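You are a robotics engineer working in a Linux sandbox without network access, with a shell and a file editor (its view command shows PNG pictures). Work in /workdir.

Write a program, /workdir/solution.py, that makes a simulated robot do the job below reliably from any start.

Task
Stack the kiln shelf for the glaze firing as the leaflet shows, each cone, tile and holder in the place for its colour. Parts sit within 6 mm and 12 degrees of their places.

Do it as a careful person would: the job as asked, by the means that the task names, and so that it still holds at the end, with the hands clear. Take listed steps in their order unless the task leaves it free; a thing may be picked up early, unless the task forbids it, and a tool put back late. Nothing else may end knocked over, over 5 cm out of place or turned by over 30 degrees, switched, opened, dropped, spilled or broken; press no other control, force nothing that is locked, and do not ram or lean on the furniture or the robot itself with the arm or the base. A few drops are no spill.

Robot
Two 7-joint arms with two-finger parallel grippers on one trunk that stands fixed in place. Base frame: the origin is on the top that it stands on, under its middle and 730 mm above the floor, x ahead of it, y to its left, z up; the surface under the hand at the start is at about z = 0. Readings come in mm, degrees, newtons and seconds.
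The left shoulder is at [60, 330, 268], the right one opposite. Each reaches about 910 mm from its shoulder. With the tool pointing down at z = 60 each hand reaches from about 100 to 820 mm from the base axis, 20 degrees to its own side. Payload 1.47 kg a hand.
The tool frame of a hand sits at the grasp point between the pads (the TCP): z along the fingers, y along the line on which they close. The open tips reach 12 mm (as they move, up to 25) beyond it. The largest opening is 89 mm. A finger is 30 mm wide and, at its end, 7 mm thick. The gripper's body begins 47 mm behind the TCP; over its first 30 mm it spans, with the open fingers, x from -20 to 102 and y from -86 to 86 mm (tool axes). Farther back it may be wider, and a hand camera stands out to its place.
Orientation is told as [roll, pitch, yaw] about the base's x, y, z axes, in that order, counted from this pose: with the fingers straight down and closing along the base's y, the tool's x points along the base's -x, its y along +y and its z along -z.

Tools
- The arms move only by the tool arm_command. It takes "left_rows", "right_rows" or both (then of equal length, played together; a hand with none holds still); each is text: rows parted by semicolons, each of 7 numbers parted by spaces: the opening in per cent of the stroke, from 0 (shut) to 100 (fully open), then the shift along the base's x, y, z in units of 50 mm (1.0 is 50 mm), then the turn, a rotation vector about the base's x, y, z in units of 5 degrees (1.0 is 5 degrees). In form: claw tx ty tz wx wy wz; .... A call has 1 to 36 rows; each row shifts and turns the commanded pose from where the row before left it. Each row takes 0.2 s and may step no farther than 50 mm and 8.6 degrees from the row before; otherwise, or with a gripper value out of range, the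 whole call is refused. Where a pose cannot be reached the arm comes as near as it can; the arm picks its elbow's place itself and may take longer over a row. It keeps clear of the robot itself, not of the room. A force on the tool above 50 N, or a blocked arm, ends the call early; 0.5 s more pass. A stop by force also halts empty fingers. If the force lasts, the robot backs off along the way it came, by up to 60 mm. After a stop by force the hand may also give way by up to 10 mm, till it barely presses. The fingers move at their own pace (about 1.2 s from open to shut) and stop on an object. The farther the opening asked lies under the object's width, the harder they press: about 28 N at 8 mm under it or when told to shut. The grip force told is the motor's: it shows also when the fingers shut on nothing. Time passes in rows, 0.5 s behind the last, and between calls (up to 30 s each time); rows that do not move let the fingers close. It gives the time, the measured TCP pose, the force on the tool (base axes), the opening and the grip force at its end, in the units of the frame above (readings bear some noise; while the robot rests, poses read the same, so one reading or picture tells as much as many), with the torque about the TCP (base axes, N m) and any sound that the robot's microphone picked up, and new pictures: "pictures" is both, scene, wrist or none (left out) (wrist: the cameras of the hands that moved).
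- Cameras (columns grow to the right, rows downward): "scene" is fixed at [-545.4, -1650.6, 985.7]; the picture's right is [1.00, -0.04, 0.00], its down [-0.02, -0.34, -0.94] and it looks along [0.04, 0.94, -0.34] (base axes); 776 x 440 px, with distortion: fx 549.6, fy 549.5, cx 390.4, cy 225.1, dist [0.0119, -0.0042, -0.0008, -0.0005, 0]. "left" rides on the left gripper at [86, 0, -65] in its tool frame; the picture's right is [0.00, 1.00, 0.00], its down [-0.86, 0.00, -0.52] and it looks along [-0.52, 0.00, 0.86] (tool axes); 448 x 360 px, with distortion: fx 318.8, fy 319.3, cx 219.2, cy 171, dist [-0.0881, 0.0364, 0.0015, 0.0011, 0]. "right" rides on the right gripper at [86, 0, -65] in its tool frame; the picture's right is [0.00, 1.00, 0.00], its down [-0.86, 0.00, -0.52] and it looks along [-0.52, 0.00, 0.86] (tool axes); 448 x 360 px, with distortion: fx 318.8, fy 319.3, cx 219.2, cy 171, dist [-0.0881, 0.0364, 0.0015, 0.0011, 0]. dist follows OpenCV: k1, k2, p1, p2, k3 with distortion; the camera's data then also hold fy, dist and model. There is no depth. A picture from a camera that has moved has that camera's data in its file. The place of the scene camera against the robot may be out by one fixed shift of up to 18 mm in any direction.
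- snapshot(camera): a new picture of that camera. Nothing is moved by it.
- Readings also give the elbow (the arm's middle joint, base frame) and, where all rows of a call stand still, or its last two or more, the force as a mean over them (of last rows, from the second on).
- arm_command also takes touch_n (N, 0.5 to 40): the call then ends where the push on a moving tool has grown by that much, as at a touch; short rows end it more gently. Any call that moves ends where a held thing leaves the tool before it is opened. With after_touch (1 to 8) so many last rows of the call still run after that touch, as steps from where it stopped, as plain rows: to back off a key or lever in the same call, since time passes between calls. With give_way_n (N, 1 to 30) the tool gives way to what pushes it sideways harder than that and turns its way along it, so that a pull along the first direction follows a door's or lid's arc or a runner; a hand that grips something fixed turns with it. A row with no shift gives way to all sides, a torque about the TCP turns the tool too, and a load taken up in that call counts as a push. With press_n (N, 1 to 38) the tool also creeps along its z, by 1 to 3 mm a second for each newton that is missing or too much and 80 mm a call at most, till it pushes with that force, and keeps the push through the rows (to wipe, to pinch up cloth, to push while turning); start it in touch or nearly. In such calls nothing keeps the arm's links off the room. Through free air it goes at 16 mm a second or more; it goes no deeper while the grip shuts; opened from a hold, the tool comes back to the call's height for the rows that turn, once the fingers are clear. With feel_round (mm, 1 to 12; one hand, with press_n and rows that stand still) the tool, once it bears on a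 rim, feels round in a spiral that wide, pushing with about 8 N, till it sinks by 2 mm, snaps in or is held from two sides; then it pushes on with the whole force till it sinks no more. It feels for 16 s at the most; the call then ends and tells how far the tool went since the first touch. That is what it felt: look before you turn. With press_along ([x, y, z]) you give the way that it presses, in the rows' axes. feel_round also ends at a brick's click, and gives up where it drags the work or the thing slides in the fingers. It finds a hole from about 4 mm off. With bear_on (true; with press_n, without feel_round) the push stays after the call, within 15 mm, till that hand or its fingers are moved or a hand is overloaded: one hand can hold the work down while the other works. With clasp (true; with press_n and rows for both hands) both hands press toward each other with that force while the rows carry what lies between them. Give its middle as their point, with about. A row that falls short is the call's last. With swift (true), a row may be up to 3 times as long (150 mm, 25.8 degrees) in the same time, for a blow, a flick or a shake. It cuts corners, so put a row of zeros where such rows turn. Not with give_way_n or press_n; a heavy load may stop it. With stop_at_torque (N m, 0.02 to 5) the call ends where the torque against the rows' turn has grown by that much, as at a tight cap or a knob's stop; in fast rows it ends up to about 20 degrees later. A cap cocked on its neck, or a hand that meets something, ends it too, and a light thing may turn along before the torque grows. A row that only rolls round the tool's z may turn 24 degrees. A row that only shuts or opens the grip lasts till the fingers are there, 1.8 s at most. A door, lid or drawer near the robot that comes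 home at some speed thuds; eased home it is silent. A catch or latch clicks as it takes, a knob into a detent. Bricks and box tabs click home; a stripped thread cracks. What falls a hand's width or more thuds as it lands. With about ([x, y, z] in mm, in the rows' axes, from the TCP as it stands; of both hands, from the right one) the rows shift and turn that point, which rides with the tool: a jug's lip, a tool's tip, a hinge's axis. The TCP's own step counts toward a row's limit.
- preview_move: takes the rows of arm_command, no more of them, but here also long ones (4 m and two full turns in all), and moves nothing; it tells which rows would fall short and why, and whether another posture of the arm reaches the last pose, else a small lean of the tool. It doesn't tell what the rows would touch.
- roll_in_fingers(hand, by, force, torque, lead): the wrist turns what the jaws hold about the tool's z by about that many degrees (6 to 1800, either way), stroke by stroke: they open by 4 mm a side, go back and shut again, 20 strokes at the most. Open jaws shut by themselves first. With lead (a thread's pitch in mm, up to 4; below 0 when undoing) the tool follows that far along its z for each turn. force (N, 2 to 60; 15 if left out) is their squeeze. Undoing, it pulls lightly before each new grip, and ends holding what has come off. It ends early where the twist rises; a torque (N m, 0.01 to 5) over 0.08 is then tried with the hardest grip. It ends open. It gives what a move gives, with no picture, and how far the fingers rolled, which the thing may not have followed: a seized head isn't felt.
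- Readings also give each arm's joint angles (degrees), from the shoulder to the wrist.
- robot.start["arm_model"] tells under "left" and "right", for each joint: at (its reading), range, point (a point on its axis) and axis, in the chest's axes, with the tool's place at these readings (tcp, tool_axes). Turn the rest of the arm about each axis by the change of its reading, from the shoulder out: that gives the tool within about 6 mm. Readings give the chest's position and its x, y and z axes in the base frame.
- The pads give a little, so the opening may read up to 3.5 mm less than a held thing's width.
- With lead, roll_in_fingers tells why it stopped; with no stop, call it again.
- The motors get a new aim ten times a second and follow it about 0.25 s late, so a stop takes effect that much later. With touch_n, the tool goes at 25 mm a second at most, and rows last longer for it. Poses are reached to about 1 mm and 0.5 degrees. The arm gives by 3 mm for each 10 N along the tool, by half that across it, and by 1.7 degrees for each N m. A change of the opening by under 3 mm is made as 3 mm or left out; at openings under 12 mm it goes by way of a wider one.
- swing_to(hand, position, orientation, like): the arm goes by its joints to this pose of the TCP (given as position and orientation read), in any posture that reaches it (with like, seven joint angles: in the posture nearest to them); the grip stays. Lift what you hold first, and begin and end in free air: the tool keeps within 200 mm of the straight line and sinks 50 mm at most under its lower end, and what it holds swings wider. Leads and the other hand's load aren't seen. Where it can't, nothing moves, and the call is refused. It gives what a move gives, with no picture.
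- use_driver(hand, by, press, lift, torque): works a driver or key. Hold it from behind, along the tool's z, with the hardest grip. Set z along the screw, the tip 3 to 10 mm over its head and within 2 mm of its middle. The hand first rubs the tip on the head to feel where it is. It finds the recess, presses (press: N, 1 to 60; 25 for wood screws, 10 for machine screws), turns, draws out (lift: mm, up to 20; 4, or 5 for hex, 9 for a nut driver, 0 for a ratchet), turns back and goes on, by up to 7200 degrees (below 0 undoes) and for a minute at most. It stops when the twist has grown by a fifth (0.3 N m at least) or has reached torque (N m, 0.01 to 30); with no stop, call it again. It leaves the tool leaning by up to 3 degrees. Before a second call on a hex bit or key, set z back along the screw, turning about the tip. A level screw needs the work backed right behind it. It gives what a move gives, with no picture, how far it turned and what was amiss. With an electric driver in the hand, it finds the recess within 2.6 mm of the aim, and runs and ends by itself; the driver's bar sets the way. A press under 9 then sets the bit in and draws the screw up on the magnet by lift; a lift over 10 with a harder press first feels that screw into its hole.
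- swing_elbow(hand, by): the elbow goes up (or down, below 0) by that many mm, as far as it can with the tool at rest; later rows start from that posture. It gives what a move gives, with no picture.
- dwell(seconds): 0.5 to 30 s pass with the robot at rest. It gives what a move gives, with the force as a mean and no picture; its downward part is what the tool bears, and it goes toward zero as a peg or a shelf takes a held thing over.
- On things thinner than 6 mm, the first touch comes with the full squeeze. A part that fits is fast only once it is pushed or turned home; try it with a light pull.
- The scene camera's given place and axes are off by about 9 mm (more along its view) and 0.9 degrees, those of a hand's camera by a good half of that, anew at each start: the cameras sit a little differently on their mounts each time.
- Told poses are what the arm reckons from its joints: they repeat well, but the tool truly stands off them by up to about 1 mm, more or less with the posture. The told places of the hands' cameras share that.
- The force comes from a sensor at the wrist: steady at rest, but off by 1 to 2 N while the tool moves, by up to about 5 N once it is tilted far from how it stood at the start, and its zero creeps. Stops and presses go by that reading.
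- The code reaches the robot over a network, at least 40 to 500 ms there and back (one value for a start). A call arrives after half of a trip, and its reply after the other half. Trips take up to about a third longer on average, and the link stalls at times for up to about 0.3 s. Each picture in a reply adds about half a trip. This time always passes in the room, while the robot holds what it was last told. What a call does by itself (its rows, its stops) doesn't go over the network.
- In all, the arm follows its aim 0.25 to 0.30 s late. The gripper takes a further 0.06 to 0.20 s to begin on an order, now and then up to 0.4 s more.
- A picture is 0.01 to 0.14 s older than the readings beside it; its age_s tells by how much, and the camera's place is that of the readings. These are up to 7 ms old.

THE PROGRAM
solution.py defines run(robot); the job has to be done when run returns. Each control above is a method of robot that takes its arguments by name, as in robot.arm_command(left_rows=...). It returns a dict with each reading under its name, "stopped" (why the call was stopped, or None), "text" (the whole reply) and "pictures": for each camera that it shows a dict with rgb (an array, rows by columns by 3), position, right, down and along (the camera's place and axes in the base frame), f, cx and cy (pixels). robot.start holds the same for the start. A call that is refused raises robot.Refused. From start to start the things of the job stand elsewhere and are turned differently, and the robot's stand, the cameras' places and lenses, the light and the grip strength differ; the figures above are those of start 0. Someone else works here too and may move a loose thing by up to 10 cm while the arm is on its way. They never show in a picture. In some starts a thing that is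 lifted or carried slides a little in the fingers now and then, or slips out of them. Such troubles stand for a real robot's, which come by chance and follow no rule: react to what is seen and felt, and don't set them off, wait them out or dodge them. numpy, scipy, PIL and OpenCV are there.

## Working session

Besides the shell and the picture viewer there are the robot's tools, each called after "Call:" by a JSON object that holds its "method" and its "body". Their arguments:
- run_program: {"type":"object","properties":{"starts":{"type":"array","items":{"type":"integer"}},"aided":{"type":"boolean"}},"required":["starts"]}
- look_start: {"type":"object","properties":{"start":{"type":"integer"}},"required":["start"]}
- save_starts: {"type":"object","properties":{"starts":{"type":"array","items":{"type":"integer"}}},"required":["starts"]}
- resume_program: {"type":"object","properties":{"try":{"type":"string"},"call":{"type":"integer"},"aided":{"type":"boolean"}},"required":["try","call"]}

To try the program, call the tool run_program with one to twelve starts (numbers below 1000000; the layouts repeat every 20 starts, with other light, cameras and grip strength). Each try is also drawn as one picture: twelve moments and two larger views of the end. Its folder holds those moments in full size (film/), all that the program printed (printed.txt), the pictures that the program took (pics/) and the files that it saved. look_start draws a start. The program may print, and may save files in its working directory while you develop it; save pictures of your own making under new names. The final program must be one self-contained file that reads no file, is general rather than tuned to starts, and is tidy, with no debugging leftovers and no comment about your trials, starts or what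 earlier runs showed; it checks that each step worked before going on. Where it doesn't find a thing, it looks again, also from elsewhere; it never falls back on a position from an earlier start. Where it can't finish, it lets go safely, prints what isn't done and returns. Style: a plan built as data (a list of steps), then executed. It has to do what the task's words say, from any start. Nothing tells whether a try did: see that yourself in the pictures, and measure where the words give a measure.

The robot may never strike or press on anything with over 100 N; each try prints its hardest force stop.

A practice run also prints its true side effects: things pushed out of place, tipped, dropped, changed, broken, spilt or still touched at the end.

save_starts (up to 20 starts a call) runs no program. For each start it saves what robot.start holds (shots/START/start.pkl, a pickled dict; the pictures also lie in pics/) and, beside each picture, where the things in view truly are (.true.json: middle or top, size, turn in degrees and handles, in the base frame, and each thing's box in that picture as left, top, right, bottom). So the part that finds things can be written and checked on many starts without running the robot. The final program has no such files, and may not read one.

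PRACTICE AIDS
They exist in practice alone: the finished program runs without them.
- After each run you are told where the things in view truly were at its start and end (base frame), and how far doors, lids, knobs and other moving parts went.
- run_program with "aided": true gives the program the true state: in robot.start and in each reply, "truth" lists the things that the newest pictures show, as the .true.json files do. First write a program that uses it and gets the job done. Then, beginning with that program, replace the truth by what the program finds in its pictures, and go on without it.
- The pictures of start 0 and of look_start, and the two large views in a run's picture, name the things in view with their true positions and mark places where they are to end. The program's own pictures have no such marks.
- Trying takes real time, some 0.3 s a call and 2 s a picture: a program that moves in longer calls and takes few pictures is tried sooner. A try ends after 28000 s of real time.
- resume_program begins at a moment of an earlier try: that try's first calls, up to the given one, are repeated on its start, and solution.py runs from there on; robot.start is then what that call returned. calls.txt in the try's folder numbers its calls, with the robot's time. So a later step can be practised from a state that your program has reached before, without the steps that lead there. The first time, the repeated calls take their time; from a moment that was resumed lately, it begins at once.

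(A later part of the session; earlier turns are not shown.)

Call:
{"method": "run_program", "body": {"starts": [2000,2001,2002,2003,2004,2005,2006,2007,2008,2009]}}

```text
start 2000: the program ran to its end; ended at 709 s after 242 calls; force stops 0; side effects: none; picture: runs/028_start2000/film.png
truly, at the start (base frame, mm): kiln prop middle [383.0, 340.0, 40.0], turned -96.0 degrees; kiln prop middle [380.0, 214.0, 40.0], turned -108.0 degrees; narrow kiln bat middle [463.0, 240.0, 27.0], turned -90.0 degrees; test setter middle [212.0, 205.0, 21.0], turned -86.0 degrees; pink witness cone middle [238.0, -180.0, 45.0], turned -90.0 degrees; yellow witness cone middle [238.0, -240.0, 45.0], turned -90.0 degrees; white witness cone middle [238.0, -120.0, 45.0], turned -90.0 degrees; pale blue glaze tile middle [318.0, -215.0, 42.0], turned -90.0 degrees; unfired blue phone holder middle [418.0, -162.0, 32.0], turned 14.0 degrees; pale green glaze tile middle [318.0, -145.0, 42.0], turned -90.0 degrees; unfired green phone holder middle [504.0, -27.0, 32.0], turned 104.0 degrees; marked kiln shelf middle [353.0, 25.0, 18.0], turned -90.0 degrees; glaze load leaflet middle [628.0, 295.0, 133.0], turned -90.0 degrees; kiln load ware board middle [353.0, 25.0, 11.0], turned -90.0 degrees
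truly, at the end (base frame, mm): kiln prop middle [412.0, 105.0, 52.0], turned 90.0 degrees; kiln prop middle [413.0, -56.0, 52.0], turned -90.0 degrees; narrow kiln bat middle [413.0, 24.0, 84.0], turned 90.0 degrees; test setter middle [298.0, 25.0, 33.0], turned -90.0 degrees; pink witness cone middle [299.0, 93.0, 66.0], turned -90.0 degrees; yellow witness cone middle [299.0, 62.0, 66.0], turned -90.0 degrees; white witness cone middle [299.0, 31.0, 66.0], turned -90.0 degrees; pale blue glaze tile middle [299.0, -4.0, 61.0], turned -90.0 degrees; unfired blue phone holder middle [413.0, 25.0, 44.0], turned -90.0 degrees; pale green glaze tile middle [299.0, -38.0, 61.0], turned -90.0 degrees; unfired green phone holder middle [414.0, 26.0, 109.0], turned -90.0 degrees; stout former middle [428.0, -649.0, 21.0], turned -90.0 degrees; former rest middle [428.0, -670.0, 6.0], turned -90.0 degrees; black tray middle [238.0, -725.0, 15.0], turned -90.0 degrees; glaze load leaflet middle [628.0, 295.0, 133.0], turned -90.0 degrees
The shelf is stacked.

start 2001: the program ran to its end; ended at 736 s after 261 calls; force stops 0; side effects: none; picture: runs/028_start2001/film.png
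truly, at the start (base frame, mm): kiln prop middle [340.0, 168.0, 40.0], turned -64.0 degrees; kiln prop middle [341.0, 307.0, 40.0], turned -106.0 degrees; narrow kiln bat middle [463.0, 240.0, 27.0], turned -90.0 degrees; test setter middle [204.0, 1.0, 21.0], turned -81.0 degrees; pink witness cone middle [238.0, -180.0, 45.0], turned -90.0 degrees; yellow witness cone middle [238.0, -240.0, 45.0], turned -90.0 degrees; white witness cone middle [238.0, -120.0, 45.0], turned -90.0 degrees; pale blue glaze tile middle [318.0, -215.0, 42.0], turned -90.0 degrees; unfired blue phone holder middle [428.0, -136.0, 32.0], turned -90.0 degrees; pale green glaze tile middle [318.0, -145.0, 42.0], turned -90.0 degrees; unfired green phone holder middle [461.0, -231.0, 32.0], turned -77.0 degrees; marked kiln shelf middle [353.0, 25.0, 18.0], turned -90.0 degrees; kiln load ware board middle [353.0, 25.0, 11.0], turned -90.0 degrees; glaze load leaflet middle [628.0, 295.0, 133.0], turned -90.0 degrees
truly, at the end (base frame, mm): kiln prop middle [413.0, -55.0, 52.0], turned -90.0 degrees; kiln prop middle [414.0, 106.0, 52.0], turned 90.0 degrees; narrow kiln bat middle [414.0, 24.0, 84.0], turned 90.0 degrees; test setter middle [299.0, 24.0, 33.0], turned -90.0 degrees; pink witness cone middle [299.0, 93.0, 66.0], turned -90.0 degrees; yellow witness cone middle [299.0, 61.0, 66.0], turned -89.0 degrees; white witness cone middle [299.0, 31.0, 66.0], turned -89.0 degrees; pale blue glaze tile middle [299.0, -5.0, 61.0], turned -90.0 degrees; unfired blue phone holder middle [413.0, 25.0, 44.0], turned -90.0 degrees; pale green glaze tile middle [299.0, -39.0, 61.0], turned -90.0 degrees; unfired green phone holder middle [414.0, 26.0, 109.0], turned -90.0 degrees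; stout former middle [428.0, -649.0, 21.0], turned -90.0 degrees; former rest middle [428.0, -670.0, 6.0], turned -90.0 degrees; black tray middle [238.0, -725.0, 15.0], turned -90.0 degrees; glaze load leaflet middle [628.0, 295.0, 133.0], turned -90.0 degrees
Trouble: the right arm stopped in row 5 (right hand): the held thing left the tool; the commanded pose is now the measured one
The shelf is stacked.

start 2002: the program ran to its end; ended at 701 s after 240 calls; force stops 0; side effects: none; picture: runs/028_start2002/film.png
truly, at the start (base frame, mm): kiln prop middle [378.0, 195.0, 40.0], turned -139.0 degrees; kiln prop middle [386.0, 80.0, 40.0], turned -174.0 degrees; narrow kiln bat middle [463.0, 140.0, 27.0], turned -90.0 degrees; test setter middle [197.0, 132.0, 21.0], turned -76.0 degrees; pink witness cone middle [238.0, -280.0, 45.0], turned -90.0 degrees; yellow witness cone middle [238.0, -340.0, 45.0], turned -90.0 degrees; white witness cone middle [238.0, -220.0, 45.0], turned -90.0 degrees; pale blue glaze tile middle [318.0, -315.0, 42.0], turned -90.0 degrees; unfired blue phone holder middle [492.0, -259.0, 32.0], turned -103.0 degrees; pale green glaze tile middle [318.0, -245.0, 42.0], turned -90.0 degrees; unfired green phone holder middle [526.0, -112.0, 29.0], turned 100.0 degrees; marked kiln shelf middle [353.0, -75.0, 18.0], turned -90.0 degrees; kiln load ware board middle [353.0, -75.0, 11.0], turned -90.0 degrees; glaze load leaflet middle [628.0, 195.0, 133.0], turned -90.0 degrees
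truly, at the end (base frame, mm): kiln prop middle [413.0, 5.0, 52.0], turned -90.0 degrees; kiln prop middle [413.0, -155.0, 52.0], turned -90.0 degrees; narrow kiln bat middle [413.0, -77.0, 84.0], turned 90.0 degrees; test setter middle [299.0, -75.0, 33.0], turned -90.0 degrees; pink witness cone middle [299.0, -7.0, 66.0], turned -90.0 degrees; yellow witness cone middle [299.0, -38.0, 66.0], turned -90.0 degrees; white witness cone middle [299.0, -70.0, 66.0], turned -90.0 degrees; pale blue glaze tile middle [300.0, -105.0, 61.0], turned -90.0 degrees; unfired blue phone holder middle [413.0, -75.0, 44.0], turned -90.0 degrees; pale green glaze tile middle [300.0, -139.0, 61.0], turned -90.0 degrees; unfired green phone holder middle [413.0, -74.0, 109.0], turned -90.0 degrees; stout former middle [428.0, -749.0, 21.0], turned -90.0 degrees
The shelf is stacked.

start 2003: the program ran to its end; ended at 694 s after 270 calls; force stops 0; side effects: none; picture: runs/028_start2003/film.png
truly, at the start (base frame, mm): kiln prop middle [302.0, 173.0, 40.0], turned 41.0 degrees; kiln prop middle [290.0, 273.0, 40.0], turned 68.0 degrees; narrow kiln bat middle [413.0, 190.0, 27.0], turned -90.0 degrees; test setter middle [145.0, 188.0, 21.0], turned -134.0 degrees; pink witness cone middle [188.0, -230.0, 45.0], turned -90.0 degrees; white witness cone middle [188.0, -170.0, 45.0], turned -90.0 degrees; unfired blue phone holder middle [378.0, -186.0, 32.0], turned -90.0 degrees; unfired green phone holder middle [474.0, -86.0, 30.0], turned 95.0 degrees; glaze load leaflet middle [579.0, 217.0, 133.0], turned -90.0 degrees; marked kiln shelf middle [303.0, -25.0, 18.0], turned -90.0 degrees; kiln load ware board middle [303.0, -25.0, 11.0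], turned -90.0 degrees
truly, at the end (base frame, mm): kiln prop middle [364.0, -105.0, 52.0], turned 90.0 degrees; kiln prop middle [364.0, 54.0, 52.0], turned -90.0 degrees; narrow kiln bat middle [364.0, -26.0, 84.0], turned 90.0 degrees; test setter middle [249.0, -26.0, 33.0], turned -90.0 degrees; pink witness cone middle [249.0, 43.0, 66.0], turned -90.0 degrees; yellow witness cone middle [249.0, 12.0, 66.0], turned -90.0 degrees; white witness cone middle [249.0, -20.0, 66.0], turned -90.0 degrees; pale blue glaze tile middle [249.0, -56.0, 61.0], turned -90.0 degrees; unfired blue phone holder middle [364.0, -25.0, 44.0], turned -90.0 degrees; pale green glaze tile middle [249.0, -89.0, 61.0], turned -90.0 degrees; unfired green phone holder middle [361.0, -24.0, 109.0], turned -90.0 degrees; stout former middle [378.0, -699.0, 21.0], turned -90.0 degrees; former rest middle [378.0, -720.0, 6.0], turned -90.0 degrees; glaze load leaflet middle [579.0, 217.0, 133.0], turned -90.0 degrees
The shelf is stacked.

start 2004: the program ran to its end; ended at 741 s after 273 calls; force stops 0; side effects: none; picture: runs/028_start2004/film.png
truly, at the start (base frame, mm): kiln prop middle [347.0, 397.0, 40.0], turned 163.0 degrees; kiln prop middle [361.0, 272.0, 40.0], turned -144.0 degrees; narrow kiln bat middle [463.0, 340.0, 27.0], turned -90.0 degrees; test setter middle [207.0, 234.0, 21.0], turned -88.0 degrees; pink witness cone middle [238.0, -80.0, 45.0], turned -90.0 degrees; yellow witness cone middle [238.0, -140.0, 45.0], turned -90.0 degrees; white witness cone middle [238.0, -20.0, 45.0], turned -90.0 degrees; pale blue glaze tile middle [318.0, -115.0, 42.0], turned -90.0 degrees; unfired blue phone holder middle [428.0, -36.0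, 32.0], turned -90.0 degrees; pale green glaze tile middle [318.0, -45.0, 42.0], turned -90.0 degrees; unfired green phone holder middle [395.0, -147.0, 32.0], turned 111.0 degrees; marked kiln shelf middle [353.0, 125.0, 18.0], turned -90.0 degrees; kiln load ware board middle [353.0, 125.0, 11.0], turned -90.0 degrees; glaze load leaflet middle [628.0, 395.0, 133.0], turned -90.0 degrees
truly, at the end (base frame, mm): kiln prop middle [412.0, 205.0, 52.0], turned 90.0 degrees; kiln prop middle [411.0, 45.0, 52.0], turned 90.0 degrees; narrow kiln bat middle [412.0, 125.0, 84.0], turned -90.0 degrees; test setter middle [299.0, 125.0, 33.0], turned -90.0 degrees; pink witness cone middle [299.0, 193.0, 66.0], turned -91.0 degrees; yellow witness cone middle [299.0, 161.0, 66.0], turned -90.0 degrees; white witness cone middle [299.0, 131.0, 66.0], turned -90.0 degrees; pale blue glaze tile middle [299.0, 94.0, 61.0], turned -90.0 degrees; unfired blue phone holder middle [412.0, 125.0, 44.0], turned -90.0 degrees; pale green glaze tile middle [299.0, 61.0, 61.0], turned 90.0 degrees; unfired green phone holder middle [415.0, 123.0, 109.0], turned -90.0 degrees; stout former middle [428.0, -549.0, 21.0], turned -90.0 degrees; former rest middle [428.0, -570.0, 6.0], turned -90.0 degrees; black tray middle [238.0, -625.0, 15.0], turned -90.0 degrees; glaze load leaflet middle [628.0, 395.0, 133.0], turned -90.0 degrees
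The shelf is stacked.

start 2005: the program ran to its end; ended at 808 s after 299 calls; force stops 0; side effects: none; picture: runs/028_start2005/film.png
truly, at the start (base frame, mm): kiln prop middle [306.0, 283.0, 40.0], turned 75.0 degrees; narrow kiln bat middle [413.0, 190.0, 27.0], turned -90.0 degrees; test setter middle [203.0, 193.0, 21.0], turned -90.0 degrees; pale blue glaze tile middle [268.0, -265.0, 42.0], turned -90.0 degrees; unfired blue phone holder middle [378.0, -186.0, 32.0], turned -90.0 degrees; pale green glaze tile middle [268.0, -195.0, 42.0], turned -90.0 degrees; unfired green phone holder middle [414.0, -299.0, 32.0], turned -105.0 degrees; glaze load leaflet middle [578.0, 245.0, 133.0], turned -90.0 degrees; marked kiln shelf middle [303.0, -25.0, 18.0], turned -90.0 degrees; kiln load ware board middle [303.0, -25.0, 11.0], turned -90.0 degrees
truly, at the end (base frame, mm): kiln prop middle [364.0, -106.0, 52.0], turned -90.0 degrees; narrow kiln bat middle [362.0, -25.0, 84.0], turned 90.0 degrees; test setter middle [248.0, -25.0, 33.0], turned -90.0 degrees; pink witness cone middle [247.0, 43.0, 66.0], turned -90.0 degrees; yellow witness cone middle [247.0, 12.0, 66.0], turned -89.0 degrees; white witness cone middle [248.0, -20.0, 66.0], turned -90.0 degrees; pale blue glaze tile middle [248.0, -55.0, 61.0], turned -89.0 degrees; pale green glaze tile middle [249.0, -88.0, 61.0], turned -90.0 degrees; unfired green phone holder middle [363.0, -25.0, 109.0], turned -90.0 degrees; stout former middle [378.0, -699.0, 21.0], turned -90.0 degrees; glaze load leaflet middle [578.0, 245.0, 133.0], turned -90.0 degrees; former rest middle [378.0, -720.0, 6.0], turned -90.0 degrees
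The shelf is stacked.

start 2006: the program ran to its end; ended at 719 s after 246 calls; force stops 0; side effects: none; picture: runs/028_start2006/film.png
truly, at the start (base frame, mm): kiln prop middle [383.0, 301.0, 40.0], turned 171.0 degrees; kiln prop middle [361.0, 191.0, 40.0], turned 30.0 degrees; narrow kiln bat middle [463.0, 240.0, 27.0], turned -90.0 degrees; test setter middle [226.0, 222.0, 21.0], turned 21.0 degrees; pink witness cone middle [238.0, -180.0, 45.0], turned -90.0 degrees; yellow witness cone middle [238.0, -240.0, 45.0], turned -90.0 degrees; white witness cone middle [238.0, -120.0, 45.0], turned -90.0 degrees; pale blue glaze tile middle [318.0, -215.0, 42.0], turned -90.0 degrees; unfired blue phone holder middle [407.0, -122.0, 32.0], turned -179.0 degrees; pale green glaze tile middle [318.0, -145.0, 42.0], turned -90.0 degrees; unfired green phone holder middle [496.0, -308.0, 29.0], turned 172.0 degrees; glaze load leaflet middle [628.0, 295.0, 133.0], turned -90.0 degrees; marked kiln shelf middle [353.0, 25.0, 18.0], turned -90.0 degrees; kiln load ware board middle [353.0, 25.0, 11.0], turned -90.0 degrees
truly, at the end (base frame, mm): kiln prop middle [413.0, 105.0, 52.0], turned 90.0 degrees; kiln prop middle [414.0, -56.0, 52.0], turned -90.0 degrees; narrow kiln bat middle [413.0, 25.0, 84.0], turned 90.0 degrees; test setter middle [298.0, 26.0, 33.0], turned -89.0 degrees; pink witness cone middle [297.0, 94.0, 66.0], turned -89.0 degrees; yellow witness cone middle [298.0, 62.0, 66.0], turned -90.0 degrees; white witness cone middle [298.0, 32.0, 66.0], turned -89.0 degrees; pale blue glaze tile middle [299.0, -4.0, 61.0], turned -89.0 degrees; unfired blue phone holder middle [414.0, 26.0, 44.0], turned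 -90.0 degrees; pale green glaze tile middle [299.0, -38.0, 61.0], turned -89.0 degrees; unfired green phone holder middle [413.0, 26.0, 109.0], turned -90.0 degrees; stout former middle [428.0, -649.0, 21.0], turned -90.0 degrees; former rest middle [428.0, -670.0, 6.0], turned -90.0 degrees; black tray middle [238.0, -725.0, 15.0], turned -90.0 degrees; glaze load leaflet middle [628.0, 295.0, 133.0], turned -90.0 degrees
The shelf is stacked.

start 2007: the program ran to its end; ended at 751 s after 280 calls; force stops 0; side effects: none; picture: runs/028_start2007/film.png
truly, at the start (base frame, mm): kiln prop middle [373.0, 202.0, 40.0], turned -115.0 degrees; kiln prop middle [331.0, 261.0, 40.0], turned 68.0 degrees; narrow kiln bat middle [463.0, 240.0, 27.0], turned -90.0 degrees; test setter middle [253.0, 243.0, 21.0], turned -90.0 degrees; white witness cone middle [238.0, -120.0, 45.0], turned -90.0 degrees; pale blue glaze tile middle [318.0, -215.0, 42.0], turned -90.0 degrees; unfired blue phone holder middle [428.0, -136.0, 32.0], turned -90.0 degrees; pale green glaze tile middle [318.0, -145.0, 42.0], turned -90.0 degrees; unfired green phone holder middle [509.0, -226.0, 32.0], turned -80.0 degrees; glaze load leaflet middle [628.0, 295.0, 133.0], turned -90.0 degrees; marked kiln shelf middle [353.0, 25.0, 18.0], turned -90.0 degrees; kiln load ware board middle [353.0, 25.0, 11.0], turned -90.0 degrees
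truly, at the end (base frame, mm): kiln prop middle [413.0, -55.0, 52.0], turned -90.0 degrees; kiln prop middle [412.0, 106.0, 52.0], turned 90.0 degrees; narrow kiln bat middle [412.0, 25.0, 84.0], turned 90.0 degrees; test setter middle [298.0, 25.0, 33.0], turned -90.0 degrees; pink witness cone middle [297.0, 94.0, 66.0], turned -89.0 degrees; yellow witness cone middle [297.0, 62.0, 66.0], turned -90.0 degrees; white witness cone middle [298.0, 32.0, 66.0], turned -89.0 degrees; pale blue glaze tile middle [298.0, -5.0, 61.0], turned -90.0 degrees; pale green glaze tile middle [299.0, -38.0, 61.0], turned -90.0 degrees; unfired green phone holder middle [413.0, 25.0, 109.0], turned -90.0 degrees; stout former middle [428.0, -649.0, 21.0], turned -90.0 degrees; former rest middle [428.0, -670.0, 6.0], turned -90.0 degrees; black tray middle [238.0, -725.0, 15.0], turned -90.0 degrees; glaze load leaflet middle [628.0, 295.0, 133.0], turned -90.0 degrees
Trouble: the right arm stopped in row 4 (right hand): the held thing left the tool; the commanded pose is now the measured one
Trouble: the right arm stopped in row 5 (right hand): the held thing left the tool; the commanded pose is now the measured one
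The shelf is stacked.

start 2008: the program ran to its end; ended at 967 s after 387 calls; force stops 0; side effects: none; picture: runs/028_start2008/film.png
truly, at the start (base frame, mm): kiln prop middle [308.0, 120.0, 40.0], turned -90.0 degrees; kiln prop middle [349.0, 186.0, 40.0], turned -26.0 degrees; narrow kiln bat middle [413.0, 190.0, 27.0], turned -90.0 degrees; test setter middle [169.0, 136.0, 21.0], turned -5.0 degrees; pink witness cone middle [188.0, -230.0, 45.0], turned -90.0 degrees; yellow witness cone middle [188.0, -290.0, 45.0], turned -90.0 degrees; white witness cone middle [188.0, -170.0, 45.0], turned -90.0 degrees; pale blue glaze tile middle [268.0, -265.0, 42.0], turned -90.0 degrees; unfired blue phone holder middle [378.0, -186.0, 32.0], turned -90.0 degrees; pale green glaze tile middle [268.0, -195.0, 42.0], turned -90.0 degrees; unfired green phone holder middle [474.0, -165.0, 30.0], turned 80.0 degrees; marked kiln shelf middle [303.0, -25.0, 18.0], turned -90.0 degrees; kiln load ware board middle [303.0, -25.0, 11.0], turned -90.0 degrees; glaze load leaflet middle [578.0, 245.0, 133.0], turned -90.0 degrees
truly, at the end (base frame, mm): kiln prop middle [363.0, -104.0, 52.0], turned -90.0 degrees; kiln prop middle [363.0, 54.0, 52.0], turned -90.0 degrees; narrow kiln bat middle [363.0, -24.0, 84.0], turned 90.0 degrees; test setter middle [248.0, -26.0, 33.0], turned -90.0 degrees; pink witness cone middle [248.0, 42.0, 66.0], turned -90.0 degrees; yellow witness cone middle [248.0, 11.0, 66.0], turned -90.0 degrees; white witness cone middle [247.0, -20.0, 66.0], turned -90.0 degrees; pale blue glaze tile middle [248.0, -55.0, 61.0], turned -90.0 degrees; unfired blue phone holder middle [363.0, -25.0, 44.0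], turned -90.0 degrees; pale green glaze tile middle [248.0, -90.0, 61.0], turned -91.0 degrees; unfired green phone holder middle [363.0, -24.0, 109.0], turned -90.0 degrees; stout former middle [378.0, -699.0, 21.0], turned -90.0 degrees; glaze load leaflet middle [578.0, 245.0, 133.0], turned -90.0 degrees; former rest middle [378.0, -720.0, 6.0], turned -90.0 degrees
Trouble: the left arm stopped in row 4 (left hand): the held thing left the tool; the commanded pose is now the measured one
The shelf is stacked.

start 2009: the program ran to its end; ended at 667 s after 242 calls; force stops 0; side effects: none; picture: runs/028_start2009/film.png
truly, at the start (base frame, mm): kiln prop middle [358.0, 170.0, 40.0], turned -90.0 degrees; kiln prop middle [370.0, 305.0, 40.0], turned -126.0 degrees; narrow kiln bat middle [463.0, 240.0, 27.0], turned -90.0 degrees; test setter middle [196.0, 195.0, 21.0], turned -154.0 degrees; white witness cone middle [238.0, -120.0, 45.0], turned -90.0 degrees; pale blue glaze tile middle [318.0, -215.0, 42.0], turned -90.0 degrees; unfired blue phone holder middle [430.0, -128.0, 32.0], turned -84.0 degrees; pale green glaze tile middle [318.0, -145.0, 42.0], turned -90.0 degrees; unfired green phone holder middle [378.0, -304.0, 31.0], turned 145.0 degrees; glaze load leaflet middle [629.0, 259.0, 133.0], turned -89.0 degrees; marked kiln shelf middle [353.0, 25.0, 18.0], turned -90.0 degrees; kiln load ware board middle [353.0, 25.0, 11.0], turned -90.0 degrees
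truly, at the end (base frame, mm): kiln prop middle [414.0, -55.0, 52.0], turned -90.0 degrees; kiln prop middle [414.0, 105.0, 52.0], turned -90.0 degrees; narrow kiln bat middle [414.0, 26.0, 84.0], turned 90.0 degrees; test setter middle [299.0, 24.0, 33.0], turned -90.0 degrees; pink witness cone middle [300.0, 92.0, 66.0], turned -90.0 degrees; yellow witness cone middle [299.0, 61.0, 66.0], turned -89.0 degrees; white witness cone middle [299.0, 30.0, 66.0], turned -90.0 degrees; pale blue glaze tile middle [299.0, -6.0, 61.0], turned -90.0 degrees; unfired blue phone holder middle [414.0, 26.0, 44.0], turned -90.0 degrees; pale green glaze tile middle [300.0, -39.0, 61.0], turned -90.0 degrees; unfired green phone holder middle [413.0, 27.0, 109.0], turned -89.0 degrees; stout former middle [428.0, -649.0, 21.0], turned -90.0 degrees; former rest middle [428.0, -670.0, 6.0], turned -90.0 degrees; black tray middle [238.0, -725.0, 15.0], turned -90.0 degrees; glaze load leaflet middle [629.0, 259.0, 133.0], turned -89.0 degrees
The shelf is stacked.
```

```bash
cd /workdir && for s in 2005 2007; do ls runs/028_start$s/pics | grep png | tail -5 | tr '\n' ' '; done; python - <<'E'
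import glob,numpy as np
from PIL import Image
rows=[]
for s in (2005,2007):
    f=sorted(glob.glob(f'/workdir/runs/028_start{s}/pics/*.png'))[-4:]
    rows.append(np.hstack([np.asarray(Image.open(x).convert('RGB')) for x in f]))
Image.fromarray(np.vstack(rows)).save('/workdir/pics/a.png')
E
```

```text
333_right.png 336_right.png 339_right.png 341_right.png 343_right.png 315_right.png 318_left.png 320_left.png 322_left.png 324_left.png 
```

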